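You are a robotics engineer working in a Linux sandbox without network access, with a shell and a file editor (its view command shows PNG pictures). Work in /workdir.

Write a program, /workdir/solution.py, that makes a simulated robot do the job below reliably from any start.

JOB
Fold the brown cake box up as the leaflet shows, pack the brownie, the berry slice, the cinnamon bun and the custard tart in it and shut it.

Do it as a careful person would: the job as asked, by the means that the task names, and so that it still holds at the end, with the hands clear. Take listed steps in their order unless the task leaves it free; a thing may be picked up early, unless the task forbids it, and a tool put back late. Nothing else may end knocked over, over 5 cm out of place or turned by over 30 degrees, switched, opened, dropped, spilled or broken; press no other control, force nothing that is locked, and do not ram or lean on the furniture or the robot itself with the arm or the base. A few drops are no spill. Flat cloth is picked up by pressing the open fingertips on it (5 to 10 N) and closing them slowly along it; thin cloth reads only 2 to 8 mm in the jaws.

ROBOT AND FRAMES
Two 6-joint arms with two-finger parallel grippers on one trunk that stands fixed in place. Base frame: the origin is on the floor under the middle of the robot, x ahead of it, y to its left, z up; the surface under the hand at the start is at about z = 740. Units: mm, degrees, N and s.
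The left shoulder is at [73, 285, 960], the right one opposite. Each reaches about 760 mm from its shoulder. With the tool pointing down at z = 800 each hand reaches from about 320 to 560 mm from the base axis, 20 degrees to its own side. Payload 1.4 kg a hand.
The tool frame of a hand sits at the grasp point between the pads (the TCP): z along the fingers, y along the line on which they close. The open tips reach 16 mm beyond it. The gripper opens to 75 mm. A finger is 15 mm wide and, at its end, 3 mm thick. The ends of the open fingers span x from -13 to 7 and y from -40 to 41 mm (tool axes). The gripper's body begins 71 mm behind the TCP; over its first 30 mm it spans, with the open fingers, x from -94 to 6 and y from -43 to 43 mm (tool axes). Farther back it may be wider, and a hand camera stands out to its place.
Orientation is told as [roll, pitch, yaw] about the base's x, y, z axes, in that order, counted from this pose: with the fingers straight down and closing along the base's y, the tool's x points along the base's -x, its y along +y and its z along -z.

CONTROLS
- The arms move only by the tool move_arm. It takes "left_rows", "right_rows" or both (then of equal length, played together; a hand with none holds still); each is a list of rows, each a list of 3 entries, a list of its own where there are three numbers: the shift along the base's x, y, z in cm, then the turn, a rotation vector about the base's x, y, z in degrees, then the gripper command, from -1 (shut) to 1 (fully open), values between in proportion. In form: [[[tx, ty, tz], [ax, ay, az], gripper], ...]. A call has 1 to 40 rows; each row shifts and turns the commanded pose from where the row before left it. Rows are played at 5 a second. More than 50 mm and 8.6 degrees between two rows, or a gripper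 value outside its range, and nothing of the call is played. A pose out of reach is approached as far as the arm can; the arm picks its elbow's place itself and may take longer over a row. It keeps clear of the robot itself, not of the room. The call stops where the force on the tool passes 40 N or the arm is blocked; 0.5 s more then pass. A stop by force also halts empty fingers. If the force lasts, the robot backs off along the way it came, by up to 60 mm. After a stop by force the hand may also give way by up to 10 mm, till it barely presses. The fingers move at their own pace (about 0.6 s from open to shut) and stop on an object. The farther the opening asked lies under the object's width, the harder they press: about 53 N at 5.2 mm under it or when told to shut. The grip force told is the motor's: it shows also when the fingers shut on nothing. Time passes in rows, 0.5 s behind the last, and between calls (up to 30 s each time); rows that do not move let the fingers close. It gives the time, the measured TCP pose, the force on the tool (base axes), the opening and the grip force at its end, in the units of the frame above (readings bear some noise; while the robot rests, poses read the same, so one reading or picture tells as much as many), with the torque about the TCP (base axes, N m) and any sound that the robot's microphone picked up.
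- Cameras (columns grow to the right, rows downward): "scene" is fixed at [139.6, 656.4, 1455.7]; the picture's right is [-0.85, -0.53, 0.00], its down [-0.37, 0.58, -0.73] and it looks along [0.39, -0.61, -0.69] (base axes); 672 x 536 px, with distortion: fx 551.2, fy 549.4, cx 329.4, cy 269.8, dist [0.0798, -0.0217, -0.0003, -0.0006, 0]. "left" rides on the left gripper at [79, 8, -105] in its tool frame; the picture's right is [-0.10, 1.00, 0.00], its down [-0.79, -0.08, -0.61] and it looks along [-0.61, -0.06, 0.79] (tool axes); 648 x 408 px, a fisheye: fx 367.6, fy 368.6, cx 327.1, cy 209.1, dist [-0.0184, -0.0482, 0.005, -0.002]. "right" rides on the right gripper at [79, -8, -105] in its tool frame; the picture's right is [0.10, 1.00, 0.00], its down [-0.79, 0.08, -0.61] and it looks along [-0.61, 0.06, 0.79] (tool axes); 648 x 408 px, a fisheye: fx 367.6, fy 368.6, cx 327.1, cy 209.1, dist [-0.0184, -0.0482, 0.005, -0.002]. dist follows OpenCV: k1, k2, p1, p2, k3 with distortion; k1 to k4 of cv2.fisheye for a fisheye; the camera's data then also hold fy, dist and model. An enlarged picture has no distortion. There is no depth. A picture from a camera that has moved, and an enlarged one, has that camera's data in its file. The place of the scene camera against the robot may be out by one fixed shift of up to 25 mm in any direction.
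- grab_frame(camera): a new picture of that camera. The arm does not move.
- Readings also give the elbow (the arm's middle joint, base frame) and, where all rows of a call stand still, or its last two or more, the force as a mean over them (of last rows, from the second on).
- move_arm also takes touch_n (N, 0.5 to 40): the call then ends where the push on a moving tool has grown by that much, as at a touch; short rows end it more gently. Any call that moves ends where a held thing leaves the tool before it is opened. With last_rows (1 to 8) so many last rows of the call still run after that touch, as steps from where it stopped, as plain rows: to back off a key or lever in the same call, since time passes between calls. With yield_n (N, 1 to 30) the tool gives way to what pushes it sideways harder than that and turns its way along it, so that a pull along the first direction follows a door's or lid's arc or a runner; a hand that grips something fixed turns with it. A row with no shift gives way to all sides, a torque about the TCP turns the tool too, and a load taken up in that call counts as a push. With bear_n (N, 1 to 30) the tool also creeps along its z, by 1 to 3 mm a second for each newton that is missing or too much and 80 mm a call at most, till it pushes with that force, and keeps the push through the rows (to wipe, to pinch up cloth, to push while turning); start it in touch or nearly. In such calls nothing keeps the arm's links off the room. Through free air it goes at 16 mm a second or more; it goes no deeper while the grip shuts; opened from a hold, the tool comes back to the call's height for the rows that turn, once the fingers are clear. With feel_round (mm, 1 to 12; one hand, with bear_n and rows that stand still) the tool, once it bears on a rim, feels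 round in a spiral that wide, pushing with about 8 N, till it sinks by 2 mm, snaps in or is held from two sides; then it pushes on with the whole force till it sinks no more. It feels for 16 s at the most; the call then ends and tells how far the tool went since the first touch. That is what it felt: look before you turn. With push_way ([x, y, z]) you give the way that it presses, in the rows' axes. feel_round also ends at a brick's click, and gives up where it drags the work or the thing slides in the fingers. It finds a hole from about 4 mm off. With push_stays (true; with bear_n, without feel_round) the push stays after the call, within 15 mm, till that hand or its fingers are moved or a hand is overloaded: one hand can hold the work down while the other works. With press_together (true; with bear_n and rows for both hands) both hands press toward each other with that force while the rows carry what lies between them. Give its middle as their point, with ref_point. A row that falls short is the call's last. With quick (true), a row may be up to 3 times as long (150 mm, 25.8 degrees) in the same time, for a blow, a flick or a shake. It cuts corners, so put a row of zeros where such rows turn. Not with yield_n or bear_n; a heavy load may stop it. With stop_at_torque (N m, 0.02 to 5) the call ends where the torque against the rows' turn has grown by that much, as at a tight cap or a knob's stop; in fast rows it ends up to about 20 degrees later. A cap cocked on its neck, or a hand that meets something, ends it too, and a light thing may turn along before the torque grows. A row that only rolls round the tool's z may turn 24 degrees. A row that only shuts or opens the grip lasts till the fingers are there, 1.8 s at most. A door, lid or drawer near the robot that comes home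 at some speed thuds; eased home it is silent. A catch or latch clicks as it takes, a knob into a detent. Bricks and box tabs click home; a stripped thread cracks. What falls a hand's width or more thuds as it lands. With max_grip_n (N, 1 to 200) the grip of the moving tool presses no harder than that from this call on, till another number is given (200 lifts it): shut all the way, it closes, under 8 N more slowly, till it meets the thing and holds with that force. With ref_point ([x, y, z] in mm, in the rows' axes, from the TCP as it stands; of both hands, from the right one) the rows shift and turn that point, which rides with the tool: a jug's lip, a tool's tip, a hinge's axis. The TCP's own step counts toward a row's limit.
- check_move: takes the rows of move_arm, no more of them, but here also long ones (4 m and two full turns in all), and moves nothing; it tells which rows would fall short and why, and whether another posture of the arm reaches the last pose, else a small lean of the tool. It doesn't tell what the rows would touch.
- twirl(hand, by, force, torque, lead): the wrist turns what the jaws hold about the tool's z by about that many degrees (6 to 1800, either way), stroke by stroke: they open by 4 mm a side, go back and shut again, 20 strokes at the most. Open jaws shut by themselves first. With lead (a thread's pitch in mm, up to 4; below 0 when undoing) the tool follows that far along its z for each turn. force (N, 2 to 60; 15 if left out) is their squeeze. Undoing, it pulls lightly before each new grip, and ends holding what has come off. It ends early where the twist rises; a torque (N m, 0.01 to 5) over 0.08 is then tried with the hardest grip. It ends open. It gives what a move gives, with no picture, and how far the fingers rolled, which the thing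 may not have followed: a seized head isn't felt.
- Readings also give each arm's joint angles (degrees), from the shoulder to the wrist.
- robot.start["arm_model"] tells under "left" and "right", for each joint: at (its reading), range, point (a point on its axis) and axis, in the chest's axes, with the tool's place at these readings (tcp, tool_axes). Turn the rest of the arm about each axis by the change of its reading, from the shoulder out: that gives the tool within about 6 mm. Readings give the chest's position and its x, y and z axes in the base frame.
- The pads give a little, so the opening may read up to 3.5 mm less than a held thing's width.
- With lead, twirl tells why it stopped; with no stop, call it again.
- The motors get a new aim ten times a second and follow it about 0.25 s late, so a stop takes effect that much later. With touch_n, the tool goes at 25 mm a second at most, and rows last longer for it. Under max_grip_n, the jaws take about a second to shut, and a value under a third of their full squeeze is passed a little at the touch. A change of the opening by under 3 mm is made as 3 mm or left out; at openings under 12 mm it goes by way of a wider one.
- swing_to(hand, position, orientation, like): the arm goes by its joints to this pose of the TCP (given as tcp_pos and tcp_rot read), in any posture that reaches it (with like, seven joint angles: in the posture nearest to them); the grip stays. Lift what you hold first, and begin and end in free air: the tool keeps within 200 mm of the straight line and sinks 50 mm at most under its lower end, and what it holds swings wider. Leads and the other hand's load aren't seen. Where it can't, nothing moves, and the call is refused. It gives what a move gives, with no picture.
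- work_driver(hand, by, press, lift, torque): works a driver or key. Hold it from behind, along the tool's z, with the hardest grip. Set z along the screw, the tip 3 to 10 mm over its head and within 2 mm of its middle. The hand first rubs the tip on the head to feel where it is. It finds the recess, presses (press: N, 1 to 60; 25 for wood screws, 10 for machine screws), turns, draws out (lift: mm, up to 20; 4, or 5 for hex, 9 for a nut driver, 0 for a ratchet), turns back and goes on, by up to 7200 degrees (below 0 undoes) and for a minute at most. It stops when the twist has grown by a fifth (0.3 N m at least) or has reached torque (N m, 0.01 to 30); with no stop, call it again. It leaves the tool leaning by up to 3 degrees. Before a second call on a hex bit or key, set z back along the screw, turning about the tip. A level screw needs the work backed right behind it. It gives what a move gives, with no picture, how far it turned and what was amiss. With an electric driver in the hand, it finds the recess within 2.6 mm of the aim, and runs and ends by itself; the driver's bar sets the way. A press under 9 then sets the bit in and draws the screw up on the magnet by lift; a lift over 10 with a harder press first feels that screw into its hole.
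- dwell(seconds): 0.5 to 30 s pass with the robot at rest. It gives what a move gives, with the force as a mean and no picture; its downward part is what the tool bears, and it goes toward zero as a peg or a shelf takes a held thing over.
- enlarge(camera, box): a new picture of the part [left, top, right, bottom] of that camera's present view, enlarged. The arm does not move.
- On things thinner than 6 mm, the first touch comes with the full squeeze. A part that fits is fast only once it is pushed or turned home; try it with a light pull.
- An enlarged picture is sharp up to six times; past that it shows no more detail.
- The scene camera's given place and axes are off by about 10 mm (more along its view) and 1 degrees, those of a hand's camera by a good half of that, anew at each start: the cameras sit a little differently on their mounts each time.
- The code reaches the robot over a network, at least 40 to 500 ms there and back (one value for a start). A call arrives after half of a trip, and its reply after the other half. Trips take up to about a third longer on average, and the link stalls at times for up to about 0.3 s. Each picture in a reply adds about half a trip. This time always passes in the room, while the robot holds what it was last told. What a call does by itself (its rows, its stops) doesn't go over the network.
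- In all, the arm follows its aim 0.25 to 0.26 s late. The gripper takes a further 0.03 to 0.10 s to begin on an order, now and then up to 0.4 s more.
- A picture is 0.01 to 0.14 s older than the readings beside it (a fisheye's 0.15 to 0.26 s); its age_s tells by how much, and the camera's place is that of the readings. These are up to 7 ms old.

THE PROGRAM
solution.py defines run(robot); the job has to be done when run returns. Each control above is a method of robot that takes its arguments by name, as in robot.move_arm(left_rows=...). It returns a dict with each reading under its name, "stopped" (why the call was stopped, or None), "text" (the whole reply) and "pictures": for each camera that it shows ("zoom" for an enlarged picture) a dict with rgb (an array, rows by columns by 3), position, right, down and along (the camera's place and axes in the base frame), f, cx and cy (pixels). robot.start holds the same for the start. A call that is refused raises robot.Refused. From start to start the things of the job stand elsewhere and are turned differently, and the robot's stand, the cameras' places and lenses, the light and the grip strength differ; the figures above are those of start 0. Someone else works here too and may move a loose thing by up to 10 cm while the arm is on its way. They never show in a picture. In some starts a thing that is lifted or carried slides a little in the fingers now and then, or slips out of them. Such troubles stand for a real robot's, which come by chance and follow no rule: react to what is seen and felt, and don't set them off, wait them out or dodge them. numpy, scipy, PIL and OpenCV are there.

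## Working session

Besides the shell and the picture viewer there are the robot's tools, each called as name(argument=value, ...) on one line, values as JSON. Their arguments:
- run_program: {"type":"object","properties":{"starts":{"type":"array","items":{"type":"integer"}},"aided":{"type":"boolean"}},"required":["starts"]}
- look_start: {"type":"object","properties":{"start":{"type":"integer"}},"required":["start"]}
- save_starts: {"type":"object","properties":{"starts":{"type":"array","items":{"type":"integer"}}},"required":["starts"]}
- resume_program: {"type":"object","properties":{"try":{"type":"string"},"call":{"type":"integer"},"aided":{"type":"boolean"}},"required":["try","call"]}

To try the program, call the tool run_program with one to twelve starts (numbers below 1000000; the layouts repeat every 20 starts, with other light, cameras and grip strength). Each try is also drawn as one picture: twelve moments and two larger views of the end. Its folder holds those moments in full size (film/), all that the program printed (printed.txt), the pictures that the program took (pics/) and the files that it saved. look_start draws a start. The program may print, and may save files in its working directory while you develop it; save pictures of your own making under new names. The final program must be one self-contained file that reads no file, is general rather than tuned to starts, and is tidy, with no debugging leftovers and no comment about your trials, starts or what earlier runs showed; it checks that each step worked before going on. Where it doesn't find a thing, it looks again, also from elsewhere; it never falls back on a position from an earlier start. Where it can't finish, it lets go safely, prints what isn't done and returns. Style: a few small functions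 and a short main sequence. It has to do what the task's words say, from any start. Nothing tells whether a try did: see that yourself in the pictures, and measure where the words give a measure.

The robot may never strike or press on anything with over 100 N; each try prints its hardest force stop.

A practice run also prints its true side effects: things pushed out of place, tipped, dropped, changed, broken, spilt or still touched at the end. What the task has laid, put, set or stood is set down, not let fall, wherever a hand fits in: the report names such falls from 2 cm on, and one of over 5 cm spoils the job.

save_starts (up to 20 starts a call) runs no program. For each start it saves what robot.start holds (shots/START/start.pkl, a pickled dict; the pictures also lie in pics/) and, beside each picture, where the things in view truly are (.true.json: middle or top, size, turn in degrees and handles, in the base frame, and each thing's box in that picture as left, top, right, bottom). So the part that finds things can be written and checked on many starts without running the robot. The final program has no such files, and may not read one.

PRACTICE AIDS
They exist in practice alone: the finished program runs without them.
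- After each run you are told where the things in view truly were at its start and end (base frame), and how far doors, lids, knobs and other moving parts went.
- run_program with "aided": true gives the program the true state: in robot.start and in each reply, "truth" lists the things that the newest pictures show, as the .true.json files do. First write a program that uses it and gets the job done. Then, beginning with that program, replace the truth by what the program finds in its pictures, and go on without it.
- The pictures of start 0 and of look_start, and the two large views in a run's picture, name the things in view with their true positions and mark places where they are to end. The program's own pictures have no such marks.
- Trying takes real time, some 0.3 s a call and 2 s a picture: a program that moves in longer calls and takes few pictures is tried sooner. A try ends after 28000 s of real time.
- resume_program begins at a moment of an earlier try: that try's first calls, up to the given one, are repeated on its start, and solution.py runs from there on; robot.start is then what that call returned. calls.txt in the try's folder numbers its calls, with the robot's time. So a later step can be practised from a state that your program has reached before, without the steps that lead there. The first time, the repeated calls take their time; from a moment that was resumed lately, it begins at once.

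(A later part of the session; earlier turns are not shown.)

View /workdir/runs/066_start30/film.png

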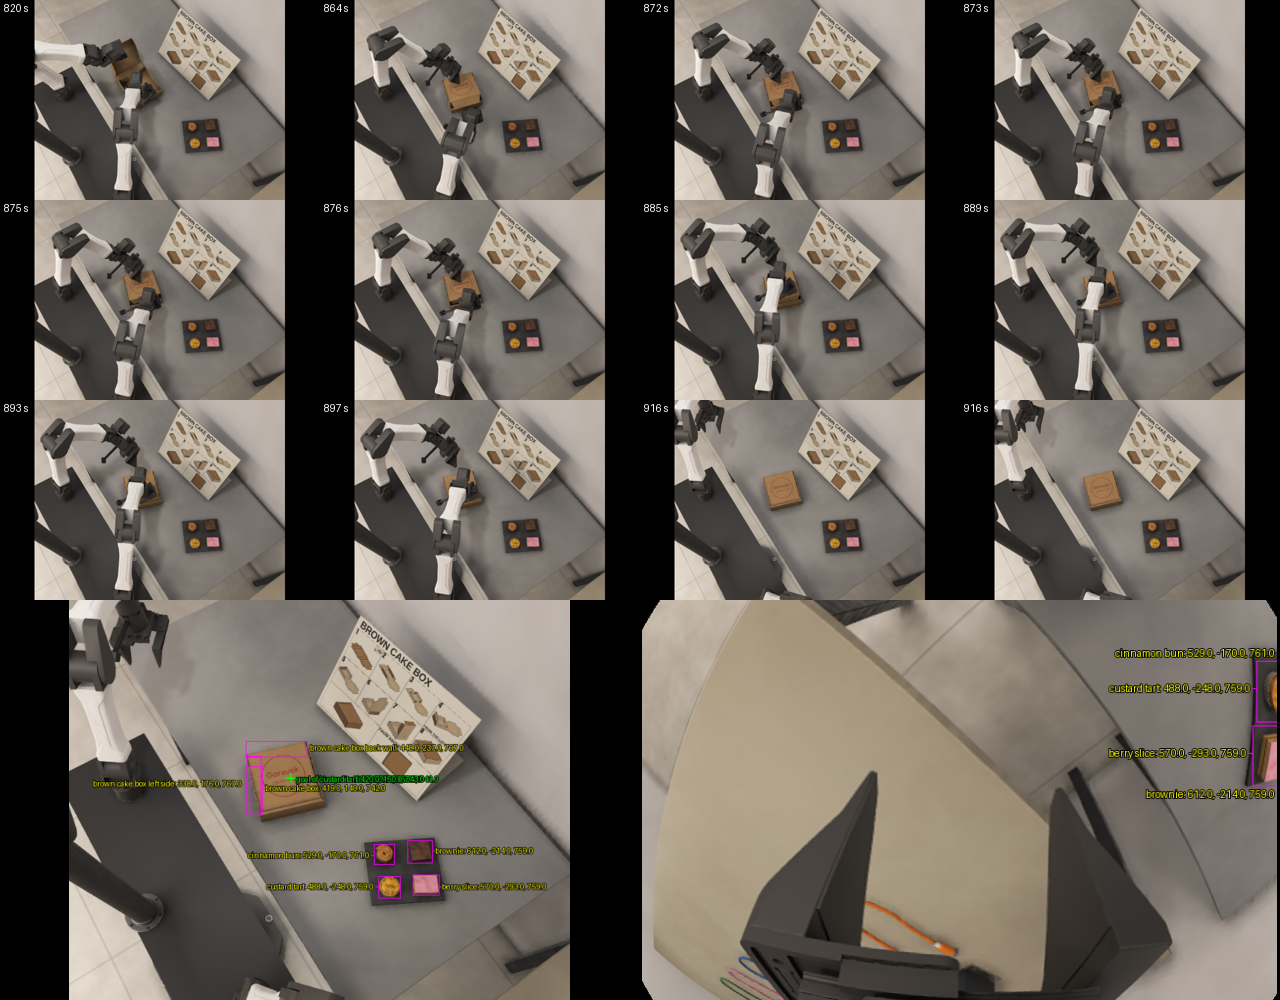

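```bash
cd /workdir
cat d2/lib3.py d2/side.py d2/front.py d2/e12.py d2/e13.py d2/e14.py d2/e11.py d2/e10.py
```

```text
def reach_of(name):
    return {'side': 51.2, 'wing': 43.2, 'rim': 54.6, 'tuck': 42.7}[name if isinstance(name, str) else name[0]]


def lean_on(h, x, tilt, force):
    """Brings the inner fingertip down on the card until it presses with that force."""
    h.go(h.stop([x, 0, 16], -1, 75, tilt), h.stop([x, 0, 6], -1, 75, tilt), step=15, max_grip_n=200)
    for _ in range(8):
        pressed = -h.push()[2]
        if pressed > force - 6:
            break
        h.go(h.stop([x, 0, h.tip(-1)[2]], -1, 75, tilt, -min(force, pressed + 12) * Z), step=8)


def bite(h, name, angle, most):
    """One fingertip holds the card down inside a crease; the other pad takes the flap's edge, and the hand tilts."""
    reach, flat = reach_of(name), angle < 7
    inside = min((71 if flat else 68) - reach * np.cos(np.radians(angle)), reach + 4)
    lean_on(h, -inside, -4.5 if flat else 1, PRESS)
    at = h.tip(-1)
    s = 'd%.0f(%.0f) F%.0f,%.0f t%.1f z%.1f ' % (inside, -at[0], *h.push()[::2], h.tilt(), at[2])
    if flat:
        h.go(*[h.stop(at, -1, max(75 - 2 * i, 69), -4.5 + 0.6 * i, -PRESS * Z, 0) for i in range(1, 11)], max_grip_n=GRIP)
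    else:
        h.go(h.stop(at, -1, 69, 2, -PRESS * Z, 0), max_grip_n=GRIP, wait=4)
    s += 'w%.0f/%.0f a%.0f |' % (h.width(), h.rig.last[h.hand + '_gripper_force'], tang(name))
    for tilts in ((4, 8, 13, 18), (24, 30), (most,), (most,)):
        if h.width() > 1.2:
            at, level = h.tip(-1, 6), tilts[-1]
            h.go(*[h.stop(at, -1, h.width() + 6, tilt, (-BIAS, 0, -PRESS), 0) for tilt in tilts], step=30)
            s += ' %.0f(%.0f,%.0f;%.0f,%.0f)' % (tang(name), h.tip(-1)[0], h.width(), *h.push()[::2])
    held, at = h.width(), h.tip(-1, 6)
    widths = [held, *np.arange(held, 75, 8), 75, 75]
    h.go(*[h.stop(at, -1, w + 6, level, -4 * Z, lag) for w, lag in zip(widths[1:], widths)], h.stop(at + 10 * Z, -1, 81, min(level, 15), opening=75), step=20, max_grip_n=200)
    print(s, 'rest %.0f' % tang(name), tstr())
    return held


def fold_flap(rig, name, offsets, goal, most=36):
    reach = reach_of(name)
    keys = [([reach - 80, 0, 95], -1, 75, 0), ([reach - 71, 0, 3], -1, 75, -4), ([reach - 71, 0, 3], -1, 55, most), ([-reach, 0, 3], -1, 10, most)]
    h = choose(rig, 'left', name, offsets, (10, 20, 0, -10), keys, obstacles(rig, family(name)))
    arrive(rig, 'left', h.pose(*keys[0]), 75)
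    rig.look(h.hand, shifted=5, skip=family(name))
    for _ in range(7):
        if tang(name) > goal:
            return
        bite(h, name, np.nan_to_num(tang(name)), most)
        h.go(h.stop(*keys[0]), step=25)
        rig.command[h.hand] = rig.reading(h.hand)
        for n in family(name):
            if n in CREASES: rig.belief.expect(n, np.nan_to_num(tang(n)), 3)
        rig.look(h.hand, shifted=8)


def arc(angle, r):
    """A point on the outer face of a flap at this angle, in its crease's frame, and the way into that face."""
    way, normal = rot(Y, -angle) @ X, rot(Y, -angle) @ Z
    return 1.5 * Z + r * way - 1.5 * normal, normal


def flatten(rig, s, r=46):
    name = ('side', s)
    start = rig.belief.angles()[name]
    keys = [(arc(start, 38)[0] + [22, 0, 70], -1, 0, 0), (arc(start, 38)[0] + [22, 0, 0], -1, 0, 0), (arc(150, r)[0], -1, 0, 0)]
    h = choose(rig, 'left', name, (30, 0), (10, 20, 0, -10), keys, np.vstack([obstacles(rig, family(name)), swept('right', [(rig.tool('right'), 0)])]))
    arrive(rig, 'left', h.pose(*keys[0]), 0)
    rig.look('left', shifted=5)
    h.go(h.stop(*keys[1]), *[h.stop(arc(a, min(r, 38 + (a - start) / 5))[0], -1, 0, 0, arc(a, r)[1] * (a - start) / 15) for a in np.linspace(start, 138, 8)], step=8)
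    print('tip', h.tip(-1), h.push(), tang(name))
    for f in (12, 22, 30, 34, 34):
        ok = h.go(h.stop(h.tip(-1), -1, 0, 0, (-f / 4, 0, -f)), step=4)
        print('tip', ok, h.tip(-1), h.push(), tang(name), tang(('ear', s, 1)), tang(('ear', s, -1)))
    h.go(h.stop(h.tip(-1), -1, 0, 0), h.stop(arc(120, 46)[0], -1, 0, 0), h.stop(arc(95, 46)[0], -1, 0, 0), h.stop([15, 0, 100], -1, 0, 0), step=10)
    print('rest', tang(name), tstr())
    rig.belief.expect(name, 88, 4)
    rig.look('left', shifted=5)


def hold_tracks(box, s, angle):
    for lean in (50, 35, 20, 0):
        for v in (0, 20, 40):
            for c in (-1, 1):
                T = box @ folded({('side', s): angle})['side', s] @ tool_pose([s * 116, v, 1.5], rot(Z, s * lean) @ (-s * X), c * Y)
                yield (lean, v, c), [[(pose(70 * Z) @ T, 50), (T, 50)]]


def press(rig, hand, T, force):
    for _ in range(8):
        pressed = -push(rig, hand)[2]
        if pressed > force - 4:
            break
        rig.go(hand, pose(Z * (rig.tool(hand) - T)[2, 3]) @ T, force=-min(force, pressed + 10) * Z, step=8)


def roll_front(rig):
    keys = [([x, 0, z], -1, w, tilt) for x, z, w, tilt in (
        (125, 70, 0, -40), (118, 10, 0, -50), (92, 9, 0, -50), (80, 30, 0, -50), (58, 60, 0, -40), (28, 80, 0, -30), (0, 86, 0, -20),
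        (-18, 82, 14, -22), (-30, 68, 38, -22), (-36, 55, 42, -18), (-35, 41, 39, -8), (-28, 29, 31, 0), (-21, 21, 22, 0))]
    h = choose(rig, 'right', 'front', (15,), (0, 10, 15, 20), keys, obstacles(rig, [('ear', s, -1) for s in (-1, 1)] + family('front')))
    arm = swept('right', [(h.pose(*key), key[2]) for key in keys[5:]])
    key, _ = roomiest('left', hold_tracks(rig.belief.box(), -1, 93), np.vstack([obstacles(rig, [('side', -1)]), arm]), 10)
    come, = dict(hold_tracks(rig.belief.box(), -1, 93))[key]
    arrive(rig, 'left', *come[0])
    rig.look('left', shifted=5)
    come, = dict(hold_tracks(rig.belief.box(), -1, 93))[key]
    follow(rig, 'left', come, step=20)
    rig.grip('left', 0, max_grip_n=200, wait=3)
    press(rig, 'left', come[1][0], 16); tell(rig, 'left', 'hold')
    rig.belief.expect(('side', -1), 92, 2)
    for key in (([30, 0, 130], 0, 0, 0), ([100, 0, 110], 0, 0, -20), keys[0]):
        arrive(rig, 'right', h.pose(*key), 0)
        rig.look('right', shifted=3)
    h.go(*[h.stop(*k) for k in keys[1:5]], h.stop(*keys[5], (-3, 0, 0)), h.stop(*keys[6], (-4, 0, 0)), step=10, turn=4); tell(rig, 'right', 'up')
    for k, f in zip(keys[7:], ((-5, 0, -2), (-5, 0, -4), (-4, 0, -5), (-2, 0, -5), (0, 0, -5), (0, 0, -5), (0, 0, -5))):
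        h.go(h.stop(*k, f), step=8, turn=4); tell(rig, 'right', 'in')


def fine():
    print('     ', ' '.join('%s=%.1f' % (short(k), tang(k)) for k in ('front', 'rim', 'inner', ('side', 1), ('side', -1), ('ear', 1, -1), ('ear', -1, -1))))


def finish(rig):
    h = Stance(rig, 'right', crease_frame('front', 15), -1, 15)
    fine()
    h.go(h.stop([1.5, 0, 20], 1, 30, 3), h.stop([1.5, 0, 8], 1, 30, 3, -2 * Z), step=4, turn=3); tell(rig, 'right', 'deep'); fine()
    for w, tilt in ((24, 0), (20, -2), (16, -4), (12, -4), (8, -3), (0, 0)):
        h.go(h.stop([1.5, 0, 8], 1, max(w, 9), tilt, opening=w), step=3, turn=3); tell(rig, 'right', 'shut'); fine()
    for grip in (25, 12):
        h.go(h.stop([-3, 0, h.tip()[2] - 1], 0, 0, 0, -0.5 * grip * Z), step=3, max_grip_n=grip, wait=3); tell(rig, 'right', 'down'); fine()
    h.go(h.stop([-3, 0, 22], 0, 45), h.stop([-3, 0, 110], 0, 45), step=15, max_grip_n=200); tell(rig, 'right', 'free')
    for name in ('front', 'rim', 'inner', ('side', 1), ('side', -1), ('ear', 1, -1), ('ear', -1, -1)):
        rig.belief.expect(name, 90, 2)
    rig.look('right')




def seat(rig, u):
    h = Stance(rig, 'right', crease_frame('front', u), -1, 15)
    arrive(rig, 'right', h.pose([-6, 0, 85]), 0)
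    rig.look('right')
    rig.settle('right', h.pose([-6, 0, 60]))
    for f in (6, 12, 20, 28):
        h.go(h.stop([-6, 0, min(h.tip()[2], 56)], force=-f * Z), step=4); tell(rig, 'right', 'seat'); fine()
    h.go(h.stop([-6, 0, 100])); fine()


def trial(rig):
    global VERBOSE
    VERBOSE = False
    if stage(rig, 'g'):
        seat(rig, 15)
        rig.grip('left', 50, wait=2)
        park(rig, 'left')
        park(rig, 'right')
        rig.look('scene'); fine()
    if stage(rig, 'h'): pass


def ear_test(rig, s, t, most, dwells):
    name = ('ear', s, t)
    things = obstacles(rig, family(('side', s)))
    key, parts = roomiest('left', ear_tracks(rig.belief.box(), rig.belief.angles(), s, t, most), things, 50)
    arrive(rig, 'left', *parts[0][0])
    rig.look('left', shifted=5)
    come, turn, go = dict(ear_tracks(rig.belief.box(), rig.belief.angles(), s, t, most))[key]
    follow(rig, 'left', [(T, 40) for T, w in come], step=20)
    for secs in dwells:
        rig.grip('left', 0, max_grip_n=25, wait=8)
        follow(rig, 'left', turn[:14], -10 * Z, step=12, turn=6)
        a = tang(name)
        for _ in range(secs // 30):
            take(rig.robot.dwell(seconds=30))
        if secs % 30: take(rig.robot.dwell(seconds=secs % 30))
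        b = tang(name)
        follow(rig, 'left', turn[14:], step=12, turn=8)
        rig.grip('left', 40, max_grip_n=200, wait=4)
        print('held', secs, a, b, 'rest', tang(name), rig.last['clock'])
    take(rig.robot.dwell(seconds=30)); print('later', tang(name))


def trial(rig):
    global VERBOSE
    VERBOSE = False
    if stage(rig, 'h'):
        ear_test(rig, 1, 1, 150, (0, 0, 5, 30, 90))


def trial(rig):
    global VERBOSE
    VERBOSE = False
    if stage(rig, 'h'):
        raise_back(rig)
        hold_front(rig, 385, 120, 38)
    if stage(rig, 'i'):
        fold_wing(rig, 1)
    if stage(rig, 'j'):
        shift(rig, 420, 120, 15)
        fold_wing(rig, -1)
    if stage(rig, 'k'):
        roll_flap(rig, 'tuck', lambda: tuck_tracks(rig.belief.box(), rig.belief.angles()))
    if stage(rig, 'l'): pass


def trial(rig):
    global VERBOSE
    VERBOSE = False
    if stage(rig, 'c'):
        pin(rig, 'right', [(0, -170), (40, -170)], obstacles(rig), 20)
        flatten(rig, 1)
        flatten(rig, -1)
    if stage(rig, 'd'): pass


def trial(rig):
    global VERBOSE
    VERBOSE = False
    if stage(rig, 'e'):
        carry(rig, 335, 125, 8, 44)
        rig.belief.expect('front', 15, 4)
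    if stage(rig, 'f'):
        roll_front(rig)
    if stage(rig, 'fg'):
        finish(rig)
    if stage(rig, 'g'): pass
```

```bash
cd /workdir; cat tmp/t5.py; python3 tmp/t5.py; ls -t tmp/*.png | head -3; for r in 052 054 055; do echo == $r; cut -c1-170 runs/${r}_start30/printed.txt | head -40; done
```

```text
import os; os.environ['MODS']='geo arm blank'
exec(open('d2/off.py').read())
ims=[]
xs=np.arange(860,60,-2.6); ys=np.arange(740,-480,-2.6)
G=np.stack(np.meshgrid(xs,ys,indexing='ij'),-1); G=np.concatenate([G,np.full(G.shape[:2]+(1,),740)],-1)
for i in range(20):
    s,th=start(i); pic=s['pictures']['scene']
    P=apply(inv(camera_pose(pic)),G); uv=project(pic,P)
    im=sample(pic['rgb'],uv); im[(uv<0).any(-1)|(uv[...,0]>671)|(uv[...,1]>535)]=0
    im=np.ascontiguousarray(im)
    px=lambda p:(int((740-p[1])/2.6),int((860-p[0])/2.6))
    for x in range(200,900,100): cv2.line(im,px((x,740)),px((x,700)),(255,255,0),1)
    cv2.line(im,px((400,740)),px((400,-480)),(255,255,0),1); cv2.line(im,px((60,0)),px((860,0)),(255,255,0),1)
    b=th['']; B=pose(b['centre'],rot(Z,b['yaw']))
    for n,p in PANELS.items():
        cv2.polylines(im,[np.array([px(apply(B,[*q,0])) for q in p[3]])],True,(255,0,0),1)
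    b=th.get('serving slate')
    if b:
        B=pose(b['centre'],rot(Z,b['yaw'])); cv2.polylines(im,[np.array([px(apply(B,[u*85,v*95,0])) for u,v in((1,1),(1,-1),(-1,-1),(-1,1))])],True,(0,255,0),1)
    cv2.putText(im,str(i),(5,20),0,.7,(255,255,255),2); ims.append(im)
sheet(ims,4,'tmp/a.png')
tmp/a.png
tmp/b.png
tmp/ortho.png
== 052
== mark f call 277 477s T[347 124 742 8.0 side-=82 ear--=84 ear-+=84 front=18 ear+-=81 side+=85 ear++=75]
  plan right room 34 (15, -1, 15)
  plan left room 12 (50, 0, 1)
  hold [-85.   2.  27.] w2.1/56 F [  1.  -3. -19.] T[352 123 741 7.0 side-=91 front=11]
  up [ 22. -86.  88.] w0.0/42 F [2. 3. 0.] T[352 123 741 7.0 ear--=90 front=86 rim=7 ear+-=89 inner=6 side+=82]
  in [ 22. -76.  82.] w13.8/0 F [ 0.  3. -4.] T[352 123 741 7.0 front=91 rim=15 ear+-=92 inner=12]
  in [ 22. -71.  65.] w38.0/0 F [ 1.  3. -3.] T[352 123 741 7.0 ear--=92 rim=45 ear+-=95]
  in [ 22. -67.  51.] w42.1/0 F [ 1.  2. -4.] T[352 123 741 7.0 rim=68 ear+-=98 side+=85]
  in [ 22. -68.  39.] w39.1/0 F [ 1.  1. -4.] T[352 123 741 7.0 ear--=90 rim=94 ear+-=94 side+=90]
  in [ 23. -72.  30.] w31.3/1 F [ 1. -0. -6.] T[352 123 741 7.0 rim=98 ear+-=91 inner=32]
  in [ 23. -77.  22.] w21.6/2 F [-1. -2. -6.] T[352 123 741 7.0 inner=58]
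== mark fg call 301 510s T[352 123 741 7.0 ]
      front=90.5 rim=98.3 inner=57.8 side+=90.4 side-=91.5 ear+-=90.0 ear--=90.0
  shut [ 24. -79.  23.] w19.8/8 F [-1. -4.  3.] T[352 122 742 7.0 inner=62]
      front=88.9 rim=97.0 inner=62.2 side+=90.3 side-=91.5 ear+-=89.6 ear--=89.6
  down [ 23. -80.  19.] w19.8/7 F [  2.  -1. -13.] T[352 122 741 7.0 ]
      front=88.8 rim=97.0 inner=62.3 side+=90.3 side-=91.5 ear+-=89.6 ear--=89.6
  down [ 22. -79.  16.] w20.5/11 F [  2.  -0. -21.] T[352 122 741 7.0 ]
      front=88.8 rim=97.0 inner=62.4 side+=90.3 side-=91.5 ear+-=89.6 ear--=89.6
  shut [ 24. -80.  23.] w20.5/11 F [ 1. -2.  4.] T[353 120 743 6.0 tilt1 ]
      front=88.8 rim=96.5 inner=63.1 side+=90.3 side-=91.5 ear+-=89.6 ear--=89.6
  down [ 21. -82.  17.] w20.2/11 F [ -1.  -1. -17.] T[352 120 741 6.0 rim=96]
      front=88.8 rim=96.3 inner=63.4 side+=90.3 side-=91.0 ear+-=89.6 ear--=89.6
  down [ 21. -81.  14.] w20.9/14 F [  2.  -1. -23.] T[352 120 741 6.0 ]
      front=88.8 rim=96.3 inner=63.5 side+=90.3 side-=90.9 ear+-=89.6 ear--=89.6
  shut [ 23. -81.  23.] w21.4/2 F [-1. -3. -0.] T[352 120 742 6.0 tilt1 ]
      front=88.7 rim=95.4 inner=62.5 side+=89.9 side-=91.5 ear+-=89.5 ear--=89.6
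  down [ 23. -82.  18.] w20.5/5 F [ 1. -1. -7.] T[352 120 741 6.0 inner=64]
      front=88.8 rim=95.4 inner=64.5 side+=89.8 side-=90.9 ear+-=89.5 ear--=89.6
  down [ 23. -82.  16.] w20.7/7 F [  2.  -1. -13.] T[352 120 741 6.0 ]
      front=88.8 rim=95.5 inner=64.5 side+=89.8 side-=90.9 ear+-=89.5 ear--=89.6
  free [ 22. -88. 109.] w44.9/0 F [-1. -0.  1.] T[352 120 741 6.0 ear--=88 front=51 rim=56 ear+-=84 inner=37 side+=86]
== mark g call 312 533s T[352 120 741 6.0 ]
== 054
== mark fg call 301 510s T[352 123 741 7.0 side-=92 rim=98 inner=58 front=90 ear--=90 ear-+=84 side+=90 ear++=75 ear+-=90]
      front=90.5 rim=98.3 inner=57.8 side+=90.4 side-=91.5 ear+-=90.0 ear--=90.0
  deep [ 23. -73.   8.] w29.9/2 F [ 1. -0. -4.] T[352 123 741 7.0 ]
      front=90.3 rim=97.9 inner=57.2 side+=90.4 side-=91.5 ear+-=90.0 ear--=89.8
  ! 514 ['stopped in row 2: the held thing left the tool; the commanded pose is now the measured one']
  shut [ 24. -77.   9.] w23.0/6 F [1. 1. 2.] T[352 122 742 7.0 rim=89 inner=73]
      front=88.8 rim=89.4 inner=73.2 side+=89.1 side-=91.5 ear+-=90.0 ear--=89.6
  shut [ 23. -79.   9.] w20.7/9 F [ 1. -1.  1.] T[352 121 742 7.0 rim=85 inner=80]
      front=88.7 rim=84.7 inner=80.3 side+=89.0 side-=91.5 ear+-=90.0 ear--=89.6
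  shut [ 22. -82.  10.] w16.3/10 F [-1. -2. -0.] T[351 120 742 6.0 rim=76 inner=94]
      front=89.0 rim=76.0 inner=93.9 side+=89.0 side-=91.5 ear+-=90.0 ear--=89.6
  shut [ 22. -83.  10.] w14.3/21 F [-2. -1.  1.] T[351 120 742 6.0 rim=73 inner=100]
      front=89.2 rim=72.7 inner=99.7 side+=89.0 side-=91.5 ear+-=90.0 ear--=89.6
  shut [ 22. -86.  10.] w10.3/24 F [ 1. -0.  0.] T[352 119 743 6.0 rim=70 inner=108]
      front=89.8 rim=69.7 inner=108.5 side+=89.0 side-=91.5 ear+-=90.0 ear--=89.6
  shut [ 21. -86.  10.] w8.7/45 F [ 0. -1. -0.] T[352 119 743 6.0 rim=76 inner=105]
      front=89.8 rim=75.8 inner=104.6 side+=88.6 side-=91.4 ear+-=90.0 ear--=89.6
  down [ 20. -86.   7.] w8.7/28 F [ -1.  -3. -10.] T[351 120 742 6.0 ]
      front=89.7 rim=76.2 inner=104.1 side+=88.6 side-=91.4 ear+-=90.0 ear--=89.6
  down [ 20. -86.   7.] w9.2/12 F [-1. -2. -7.] T[351 120 742 6.0 ]
      front=89.7 rim=76.5 inner=103.8 side+=88.6 side-=91.4 ear+-=90.0 ear--=89.6
  free [ 21. -87. 110.] w45.1/0 F [0. 0. 1.] T[351 120 742 6.0 inner=102]
== mark g call 313 527s T[351 120 742 6.0 ]
== 055
== mark g call 313 527s T[351 120 742 6.0 side-=91 rim=78 ear-+=84 inner=102 front=90 ear--=90 side+=89 ear++=75 ear+-=90]
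  seat [ 18. -90.  52.] w0.0/42 F [ 1.  0. -1.] T[351 120 742 6.0 ]
      front=89.6 rim=78.6 inner=100.5 side+=88.7 side-=91.4 ear+-=90.0 ear--=89.6
  ! 536 ['heard: click, click']
  seat [ 17. -90.  50.] w0.0/42 F [  2.   2. -14.] T[351 120 742 6.0 rim=80 inner=99]
      front=89.5 rim=80.5 inner=98.6 side+=88.7 side-=91.4 ear+-=90.0 ear--=89.6
  seat [ 16. -92.  48.] w0.0/42 F [  2.   0. -24.] T[351 120 742 6.0 ]
      front=89.5 rim=81.0 inner=98.1 side+=88.7 side-=91.3 ear+-=90.0 ear--=89.6
  seat [ 13. -93.  43.] w0.0/42 F [  0.  -1. -29.] T[351 120 742 6.0 rim=83 inner=96]
      front=89.5 rim=82.9 inner=96.3 side+=88.8 side-=91.3 ear+-=90.0 ear--=89.6
      front=89.5 rim=83.1 inner=96.0 side+=88.8 side-=91.4 ear+-=90.0 ear--=89.6
      front=89.5 rim=83.1 inner=96.0 side+=88.8 side-=91.4 ear+-=90.0 ear--=89.6
== mark h call 330 551s T[351 120 742 6.0 ]
```

View /workdir/tmp/a.png

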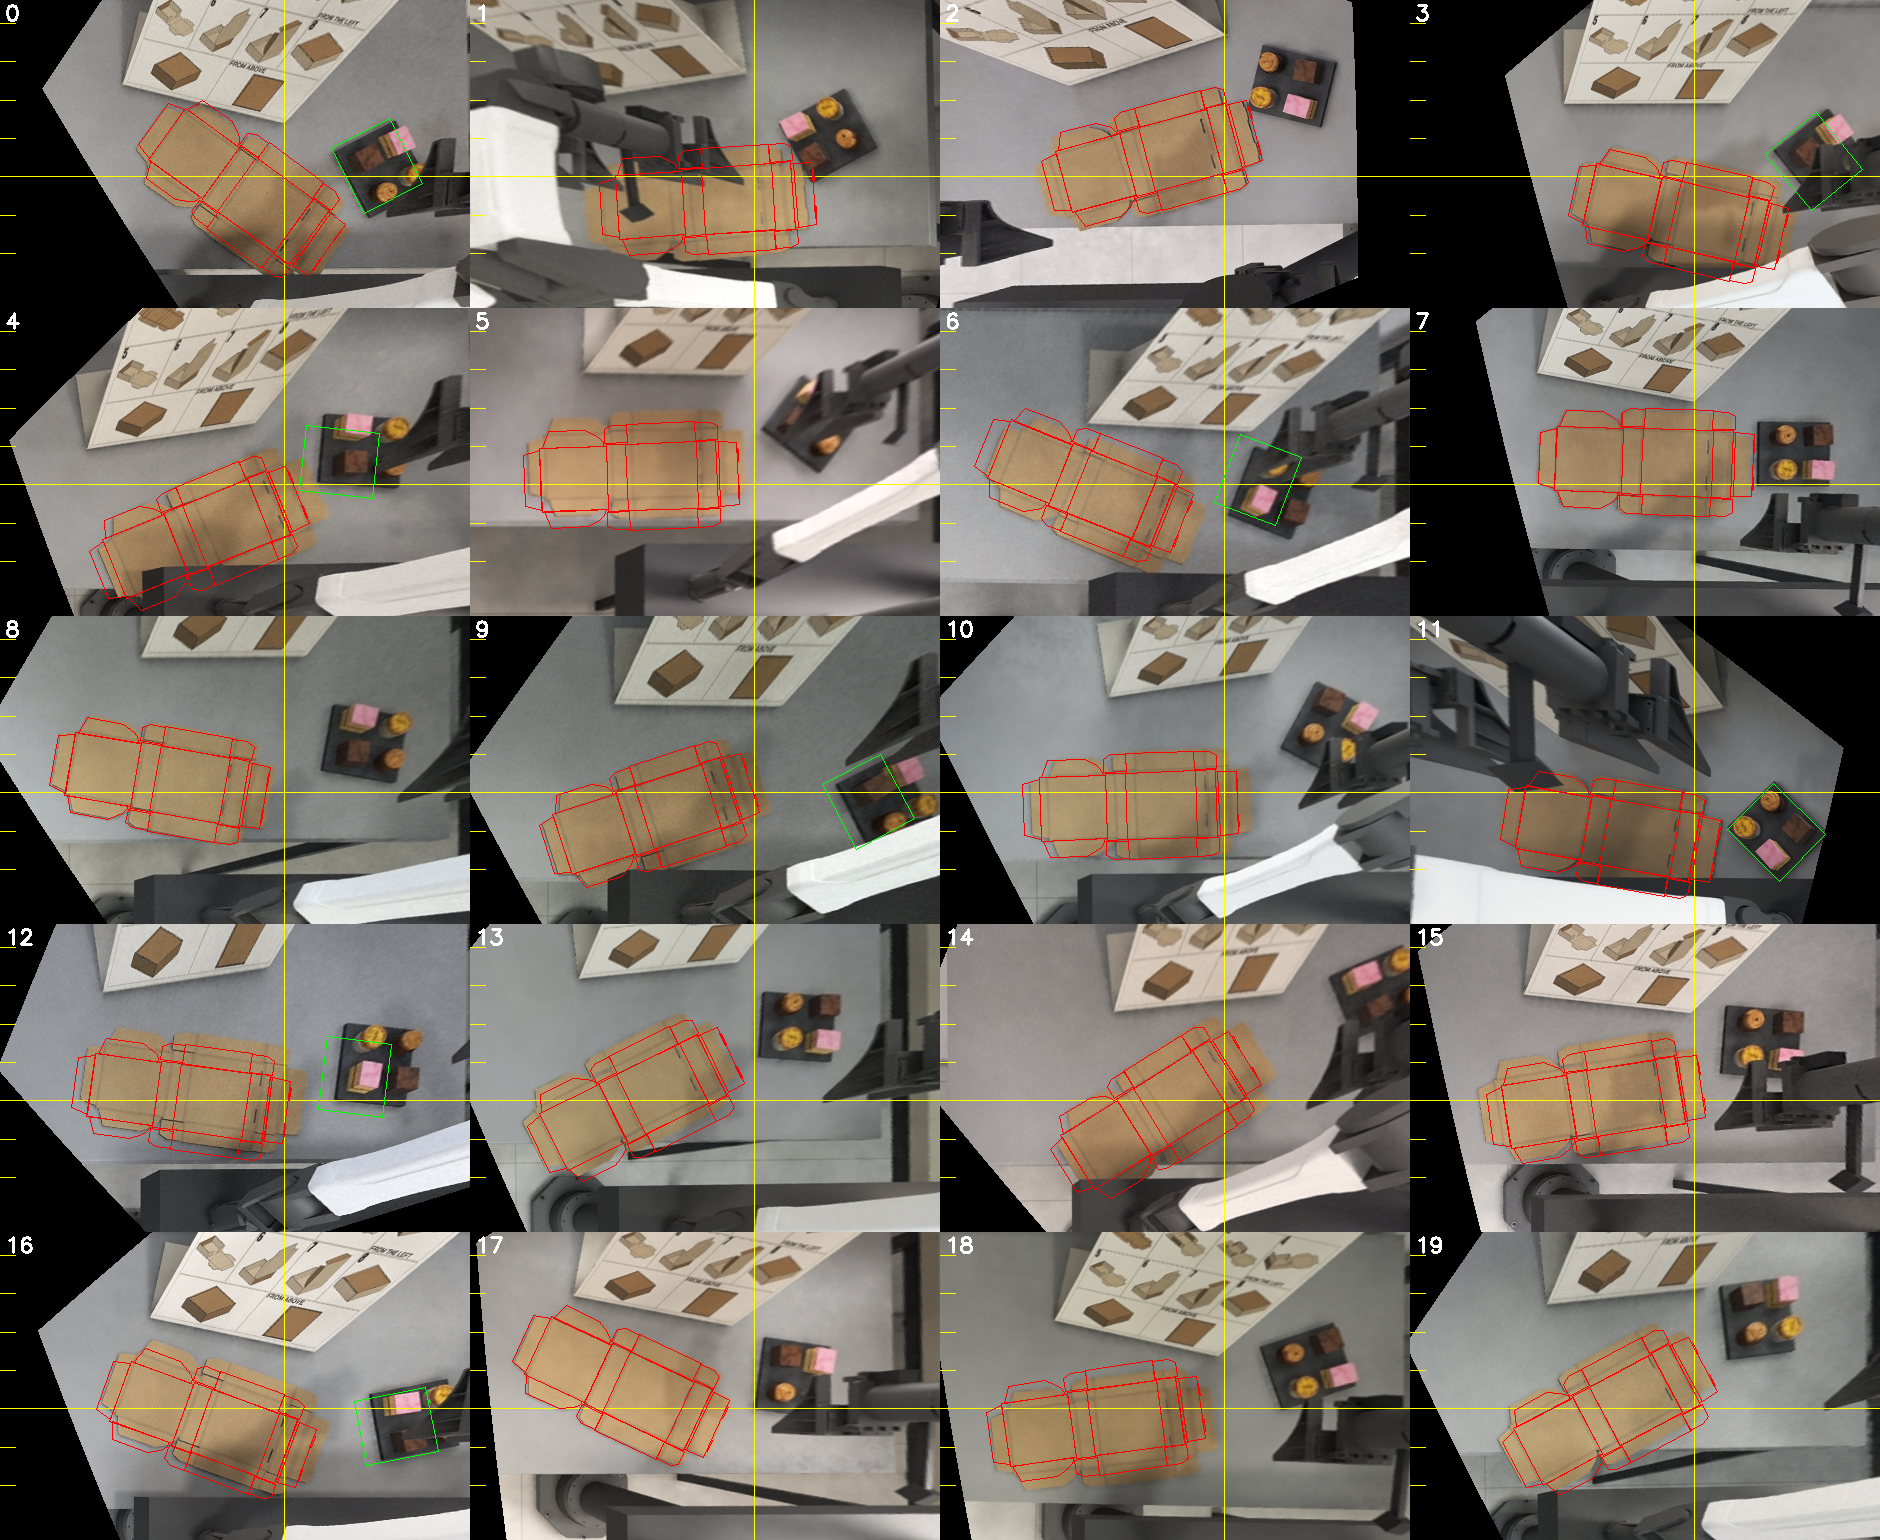

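```bash
cd /workdir; grep -l "rest [0-9]" runs/*/printed.txt | tr '\n' ' '; echo; for r in $(grep -l " lv\| d[0-9]*(" runs/*/printed.txt | tail -7); do echo == $r; grep "rest \|plan" $r | cut -c1-200 | head -12; done; cat d2/e9.py | head -40
```

```text
runs/027_start30/printed.txt runs/029_start30/printed.txt runs/030_start30/printed.txt runs/033_start30/printed.txt runs/038_start30/printed.txt runs/044_start30/printed.txt runs/051_start30/printed.txt runs/056_start30/printed.txt 
== runs/033_start30/printed.txt
  plan left room 67 (0, -1, 25, 1)
  plan left room 34 (88, 0, 1)
  plan left room 59 (0, -1, 25, 1)
  plan left room 6 (0, -1, 10)
0.98 1.01 0.30 1.01 0.25 1.01 0.41 0.98 0.24 1.02 0.51 0.72 n13 lv-1.3 F0,-28 t-2.2 z-1.3 w68/9 sh1.0 a1 | 19(-16,64;1,-27) 4(-3,14;-2,-16) rest 6
0.37 0.99 0.56 n3 lv0.1 F3,-30 t-2.4 z-4.3 w74/10 sh0.7 a6 | 27(-25,68;2,-32) 40(-17,57;0,-26) rest 16
  plan right room 40 (-40, -1, 0)
  plan left room 28 (30, (0, 118), -35, 90)
== runs/038_start30/printed.txt
  plan left room 45 (0, -1, -25, 1)
  plan left room 33 (88, 0, 1)
  plan left room 61 (88, 0, -1)
  plan left room 55 (88, 0, 1)
  plan left room 62 (80, 0, -1)
  plan left room 59 (0, -1, 25, 1)
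  plan left room 5 (0, -1, 20)
1.02 0.99 -0.01 0.88 0.38 1.06 0.30 1.02 0.20 1.02 0.29 0.96 0.59 n15 lv-1.6 F3,-29 t-2.0 z-2.6 w67/10 sh0.6 a0 | 19(-15,63;1,-26) 8(-9,44;-4,-15) rest 8
  plan right room 40 (-40, -1, 0)
  plan left room 28 (45, (0, 118), -35, 90)


def hold_tracks(box, s, angle):
    for lean in (50, 35, 20, 0):
        for v in (0, 20, 40):
            for c in (-1, 1):
                T = box @ folded({('side', s): angle})['side', s] @ tool_pose([s * 116, v, 1.5], rot(Z, s * lean) @ (-s * X), c * Y)
                yield (lean, v, c), [[(pose(70 * Z) @ T, 50), (T, 50)]]


def press(rig, hand, T, force):
    for _ in range(8):
        pressed = -push(rig, hand)[2]
        if pressed > force - 4:
            break
        rig.go(hand, pose(Z * (rig.tool(hand) - T)[2, 3]) @ T, force=-min(force, pressed + 10) * Z, step=8)


def roll_front(rig):
    keys = [([x, 0, z], -1, w, tilt) for x, z, w, tilt in (
        (125, 70, 0, -40), (118, 10, 0, -50), (92, 9, 0, -50), (80, 30, 0, -50), (58, 60, 0, -40), (28, 80, 0, -30), (0, 86, 0, -20), (-26, 80, 0, -10), (-38, 68, 20, -5),
        (-38, 55, 42, 0), (-33, 42, 38, 0), (-27, 32, 31, 0), (-19, 28, 23, 0), (-11, 28, 14, 0))]
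    h = choose(rig, 'right', 'front', (0, 20, -20), (0, 10, -10, 20, -20, 30), keys, obstacles(rig, [('ear', s, -1) for s in (-1, 1)] + family('front')))
    arm = swept('right', [(h.pose(*key), key[2]) for key in keys[5:]])
    key, _ = roomiest('left', hold_tracks(rig.belief.box(), -1, 93), np.vstack([obstacles(rig, [('side', -1)]), arm]), 10)
    come, = dict(hold_tracks(rig.belief.box(), -1, 93))[key]
    arrive(rig, 'left', *come[0])
    rig.look('left', shifted=5)
    come, = dict(hold_tracks(rig.belief.box(), -1, 93))[key]
    follow(rig, 'left', come, step=20)
    rig.grip('left', 0, max_grip_n=200, wait=3)
    press(rig, 'left', come[1][0], 16); tell(rig, 'left', 'hold')
    rig.belief.expect(('side', -1), 92, 2)
    arrive(rig, 'right', h.pose(*keys[0]), 0)
    rig.look('right', shifted=5)
    for k in keys[1:]:
        ok = h.go(h.stop(*k), step=10, turn=4)
        if k[0][0] < 1: tell(rig, 'right', '')
        if not ok:
            return
```

```bash
cd /workdir; for r in 027 029 030; do echo == $r; cut -c1-210 runs/${r}_start30/printed.txt | head -34; done; ls runs | tr '\n' ' '
```

```text
== 027
== mark a call 0 0s T[368 164 741 2.0 ]
mount left [-7.3  4.4  3.2  0.1 -0.  -0.7] 0.94
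stance left [86.5 40. ] 1 25 room 29
d18: in -13,0.7 out 52,-2.0 w64.6/10 a0 | 0(-12,46) 0(-12,26) 0(-11,0) rest 0
d18: in -14,0.5 out 52,-1.9 w66.0/11 a0 | 0(-13,48) 0(-13,25) 0(-13,0) rest 0
d18: in -12,0.7 out 52,-1.7 w64.4/9 a0 | 0(-11,51) 0(-10,21) 0(-11,0) rest 0
stance left [-86.5  40. ] 1 -10 room 26
d18: in -6,1.1 out 59,-0.1 w65.1/11 a-0 | 14(-8,63) 7(-1,51) 7(1,30) 7(2,8) 7(1,0) rest 7
d18: in -6,0.6 out 59,-0.6 w64.2/9 a7 | 20(-8,62) 33(-2,55) 34(3,47) 45(3,46) 54(2,46) rest 23
d18: in -3,0.1 out 56,-1.2 w58.7/8 a23 | 38(-3,53) 48(4,44) 59(3,43) 70(3,42) 80(2,41) rest 70
== mark b call 64 133s T[364 159 742 2.0 ear--=-1 side-=70 ear-+=-1]
stance left [ 82.3 220. ] 1 -10 room 25
d20: in -13,1.9 out 46,-0.3 w58.7/10 a0 | 0(-13,33) 0(-10,0) rest 0
d25: in -21,0.8 out 45,-1.4 w66.5/10 a0 | 0(-18,31) 0(-16,0) rest 0
d30: in -28,1.1 out 42,-1.2 w69.7/12 a0 | 2(-28,56) 2(-26,32) 2(-25,6) 2(-28,0) rest 2
d46: in -1,1.1 out -1,1.1 w0.0/5 a1 | 2(-4,0) rest 2
stance left [-30.  315.8] 1 15 room 27
d20: in -12,2.9 out 49,1.1 w61.2/12 a0 | 17(-14,60) 32(-12,57) 41(-7,48) 18(-4,27) 18(-7,0) rest 18
d25: in -18,2.3 out 45,0.4 w62.8/8 a18 | 36(-18,60) 51(-11,50) 53(-8,38) 64(-11,38) 74(-12,36) rest 72
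d30: in -18,2.3 out 34,0.4 w51.5/9 a89 | 138(-18,43) 167(-16,21) 172(-10,4) 172(-12,4) 172(-12,4) rest 99
d46: in -43,2.1 out 31,0.2 w73.6/8 a99 | 159(-41,55) 165(-41,35) rest 90
== mark c call 136 290s T[373 200 742 3.0 ear--=-1 side-=69 ear-+=-1 wing+=2 wing-=1 tuck=90]
== 029
== mark a call 0 0s T[368 164 741 2.0 ]
  v000 left 139/143 B[370 163 740.4 1.3 ] T[368 164 741 2.0 ]
  v001 scene 276/351 B[368 163 740.7 2.9 ] T[368 164 741 2.0 ]
stance left [86.5 40. ] 1 15 room 30
  v005 left 96/109 B[363 159 740.2 3.3 ] T[368 164 741 2.0 ]
  ! 27 ['stopped in row 3 (left hand): the force on the tool passed its limit at 43 N (the readings are from after the stop); the commanded pose is now the measured one']
0.0 0.5 in -20,0.2 out 48,-2.8 w67.6/10 sh1.0 a0 | 5(-20,67) 3(-20,43) 3(-21,22) 3(-8,11) + 3(-7,0) rest 3
  v017 left 101/101 B[370 161 740.3 2.8 side+=4] T[376 165 741 2.0 side+=3]
  ! 38 ['stopped in row 3 (left hand): the force on the tool passed its limit at 41 N (the readings are from after the stop); the commanded pose is now the measured one']
  ! 39 ['stopped in row 1 (left hand): the force on the tool passed its limit at 43 N (the readings are from after the stop); the commanded pose is now the measured one']
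  ! 40 ['stopped in row 1 (left hand): the force on the tool passed its limit at 43 N (the readings are from after the stop); the commanded pose is now the measured one']
  ! 41 ['stopped in row 1 (left hand): the force on the tool passed its limit at 42 N (the readings are from after the stop); the commanded pose is now the measured one']
0.0 0.0 0.0 0.0 0.0 0.0 in -6,-3.8 out 26,-4.2 w31.3/9 sh0.6 a-0 | 0(-8,12) 0(-6,0) + 0(-6,0) rest 3
  v032 left 95/109 B[371 158 740.3 3.1 ] T[374 166 741 2.0 ]
  ! 79 ['stopped in row 4 (left hand): the force on the tool passed its limit at 44 N (the readings are from after the stop); the commanded pose is now the measured one']
  ! 81 ['stopped in row 3 (left hand): the force on the tool passed its limit at 46 N (the readings are from after the stop); the commanded pose is now the measured one']
0.0 0.3 1.0 1.0 0.1 1.0 in -20,-4.3 out 48,-7.6 w67.9/9 sh0.8 a3 | 8(-21,67) 26(-22,65) 13(-8,63) 13(-1,57) + 13(11,0) rest 13
  v049 left 94/107 B[366 160 740.3 1.5 side+=12] T[369 164 742 1.0 side+=13]
  ! 94 ['stopped in row 3 (left hand): the force on the tool passed its limit at 41 N (the readings are from after the stop); the commanded pose is now the measured one']
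  ! 95 ['stopped in row 1 (left hand): the force on the tool passed its limit at 45 N (the readings are from after the stop); the commanded pose is now the measured one']
  ! 96 ['stopped in row 1 (left hand): the force on the tool passed its limit at 42 N (the readings are from after the stop); the commanded pose is now the measured one']
  ! 97 ['stopped in row 1 (left hand): the force on the tool passed its limit at 42 N (the readings are from after the stop); the commanded pose is now the measured one']
  ! 98 ['stopped in row 1 (left hand): the force on the tool passed its limit at 41 N (the readings are from after the stop); the commanded pose is now the measured one']
0.0 0.0 0.1 0.0 0.0 0.0 in 3,-4.4 out 20,-4.6 w17.5/8 sh0.7 a1 | 1(5,0) + 1(6,0) rest 7
  v063 left 94/109 B[366 156 740.2 1.1 side+=6] T[368 165 742 1.0 side+=7]
  ! 133 ['stopped in row 3 (left hand): the force on the tool passed its limit at 45 N (the readings are from after the stop); the commanded pose is now the measured one']
  ! 134 ['stopped in row 3 (left hand): the force on the tool passed its limit at 40 N (the readings are from after the stop); the commanded pose is now the measured one']
0.0 0.2 1.0 1.0 0.3 0.3 in -22,-2.9 out 44,-5.9 w66.0/14 sh0.9 a7 | 12(-23,66) 28(-25,64) 12(-15,63) 12(-10,54) + 12(10,0) rest 12
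  v080 left 92/108 B[367 156 740.2 0.6 side+=9] T[370 162 742 0.0 side+=12]
  ! 162 ['stopped in row 3 (left hand): the force on the tool passed its limit at 43 N (the readings are from after the stop); the commanded pose is now the measured one']
  ! 163 ['stopped in row 4 (left hand): the force on the tool passed its limit at 55 N (the readings are from after the stop); the commanded pose is now the measured one']
0.0 0.0 0.1 1.0 0.8 in -25,-3.2 out 45,-6.5 w70.2/9 sh0.7 a12 | 18(-27,70) 34(-28,67) 36(-20,66) 21(-9,58) + 21(6,0) rest 21
  v095 left 111/130 B[360 156 740.2 -0.5 side+=21] T[363 162 742 -1.0 side+=21]
stance left [-86.5  40. ] -1 25 room 27
== 030
== mark a call 0 0s T[368 164 741 2.0 ]
stance left [86.5 40. ] 1 15 room 30
0.0 0.0 0.0 0.0 0.0 0.0 0.1 F3,-25 t-2.8 w67/12 sh0.9 a0 | 4(-18,66;-4,-23) 14(-19,66;-3,-25) 1(-18,46;2,-26) 1(-18,25;4,-25) 1(-16,0;6,-25) + 1(0) rest 1
0.0 0.0 0.0 0.0 0.0 0.0 0.0 F1,-23 t-2.9 w68/8 sh0.5 a1 | 4(-18,66;-2,-22) 14(-19,66;-2,-27) 4(-19,49;0,-26) 4(-16,20;4,-27) 4(-16,0;4,-23) + 4(0) rest 4
0.0 0.0 0.2 0.3 0.5 F-0,-24 t-2.5 w69/9 sh0.7 a4 | 8(-22,69;-4,-24) 18(-24,68;-3,-25) 28(-24,66;-0,-26) 37(-18,58;-3,-17) 14(-18,16;-4,-9) 14(-26,0;-4,-12) + 14(0) rest 14
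0.0 0.0 0.0 0.2 0.1 0.1 0.1 F3,-23 t-2.3 w66/10 sh0.8 a14 | 18(-20,66;-3,-22) 28(-21,65;-2,-22) 39(-19,60;-2,-23) 40(-11,46;-3,-16) 52(-17,46;-7,-14) 66(-20,46;-5,-14) + 70(36) rest 34
  ! 162 ['stopped in row 4 (left hand): the force on the tool passed its limit at 43 N (the readings are from after the stop); the commanded pose is now the measured one']
0.0 0.0 0.0 0.0 0.0 0.0 0.0 F3,-24 t-2.8 w9/13 sh1.0 a83 | 86(-8,8;-3,-19) 97(-9,8;-2,-25) 106(-10,8;1,-26) 113(-7,2;1,-24) 122(-9,4;2,-29) 129(2,5;0,-5) + 130(4) rest 73
B[349 164 740.1 2.6 side+=73] T[352 168 742 2.0 side+=73]
stance left [-86.5 -40. ] -1 15 room 14
  ! 177 ['stopped in row 1 (left hand): the force on the tool passed its limit at 56 N (the readings are from after the stop); the commanded pose is now the measured one']
  ! 180 ["left hand out of reach, approached as far as the arm can: row 1 (row 1: the arm would meet the robot's body; short by 4.0 mm and 0.0 degrees)"]
  ! 203 ['the left forearm leant on something, up to 8 N']
1.0 1.0 1.0 1.0 1.0 1.0 1.0 F-5,-33 t0.4 w62/15 sh1.0 a1 | 5(-7,61;-6,-32) 13(-8,61;-5,-28) 23(-10,60;-2,-28) 33(-10,58;-2,-21) 16(-4,48;-3,-13) 16(-6,14;-4,-10) + 16(0) rest 16
  ! 212 ['stopped in row 1 (left hand): the force on the tool passed its limit at 45 N (the readings are from after the stop); the commanded pose is now the measured one']
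  ! 214 ['stopped in row 1 (left hand): the force on the tool passed its limit at 51 N (the readings are from after the stop); the commanded pose is now the measured one']
  ! 224 ['stopped in row 2 (left hand): the force on the tool passed its limit at 42 N (the readings are from after the stop); the commanded pose is now the measured one']
1.0 1.0 1.0 1.0 1.0 1.0 1.0 F-5,-28 t-1.2 w71/12 sh1.0 a16 | 20(-16,70;-7,-37) 22(-21,70;-2,-23) 41(-17,66;-2,-29) 54(-15,63;1,-33) 66(-8,51;5,-30) 74(-4,44;-4,-17) + 78(36) rest 40
  ! 241 ['stopped in row 3 (left hand): the force on the tool passed its limit at 45 N (the readings are from after the stop); the commanded pose is now the measured one']
  ! 242 ["left hand out of reach, approached as far as the arm can: row 3 (row 3: the arm would meet the robot's body; short by 5.0 mm and 1.0 degrees)"]
  ! 243 ["left hand out of reach, approached as far as the arm can: row 1 (row 1: the arm would meet the robot's body; short by 3.0 mm and 0.0 degrees)"]
  ! 261 ['the left forearm leant on something, up to 13 N']
  ! 263 ['the left forearm leant on something, up to 13 N']
  ! 267 ['the left forearm leant on something, up to 9 N']
1.0 1.0 1.0 1.0 1.0 1.0 1.0 F-6,-27 t-2.7 w53/14 sh1.0 a40 | 45(-11,49;-4,-24) 78(-10,28;-0,-18) 104(-10,13;-2,-17) 113(-5,2;-4,-13) 123(-8,3;-7,-17) 133(-15,5;-12,-14) + 134(4) rest 75
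B[359 175 741.0 4.7 side-=75] T[366 176 742 4.0 side-=75 side+=66]
== mark b call 173 268s T[366 176 742 4.0 ]
stance left [ 82.3 220. ] -1 15 room 30
  ! 301 ['stopped in row 3 (left hand): the force on the tool passed its limit at 50 N (the readings are from after the stop); the commanded pose is now the measured one']
0.0 0.0 0.0 0.0 0.0 0.0 0.0 F4,-25 t-5.9 w44/8 sh0.6 a0 | 2(-3,44;-4,-22) 11(-5,44;-2,-27) 18(-6,44;0,-27) 2(-4,20;5,-27) 2(10,13;3,-9) 2(-4,0;-5,-15) + 2(0) rest 2
  ! 316 ['stopped in row 1 (left hand): the force on the tool passed its limit at 44 N (the readings are from after the stop); the commanded pose is now the measured one']
  ! 318 ['stopped in row 1 (left hand): the force on the tool passed its limit at 42 N (the readings are from after the stop); the commanded pose is now the measured one']
0.0 0.0 0.0 0.0 0.0 0.0 0.0 F4,-29 t-5.2 w0/7 sh0.0 a0 | + 0(0) rest 0
  ! 339 ['stopped in row 1 (left hand): the force on the tool passed its limit at 43 N (the readings are from after the stop); the commanded pose is now the measured one']
002_start0 003_start2 004_start1 005_start1 006_start3 007_start3 008_start3 009_start3 010_start8 011_start10 012_start1 012_start21 013_start23 013_start3 014_start23 015_start23 016_start23 017_start23 018_start23 019_start21 020_start21 021_start21 022_start21 023_start30 024_start30 025_start30 026_start21 027_start30 028_start30 029_start30 030_start30 031_start30 032_start30 033_start30 034_start30 035_start30 036_start30 037_start30 038_start30 039_start30 040_start30 041_start30 042_start30 043_start30 044_start30 045_start30 046_start30 047_start30 048_start30 049_start30 050_start30 051_start30 052_start30 053_start30 054_start30 055_start30 056_start30 057_start30 058_start30 059_start30 060_start30 061_start30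 062_start30 063_start30 064_start30 065_start30 066_start30 
```

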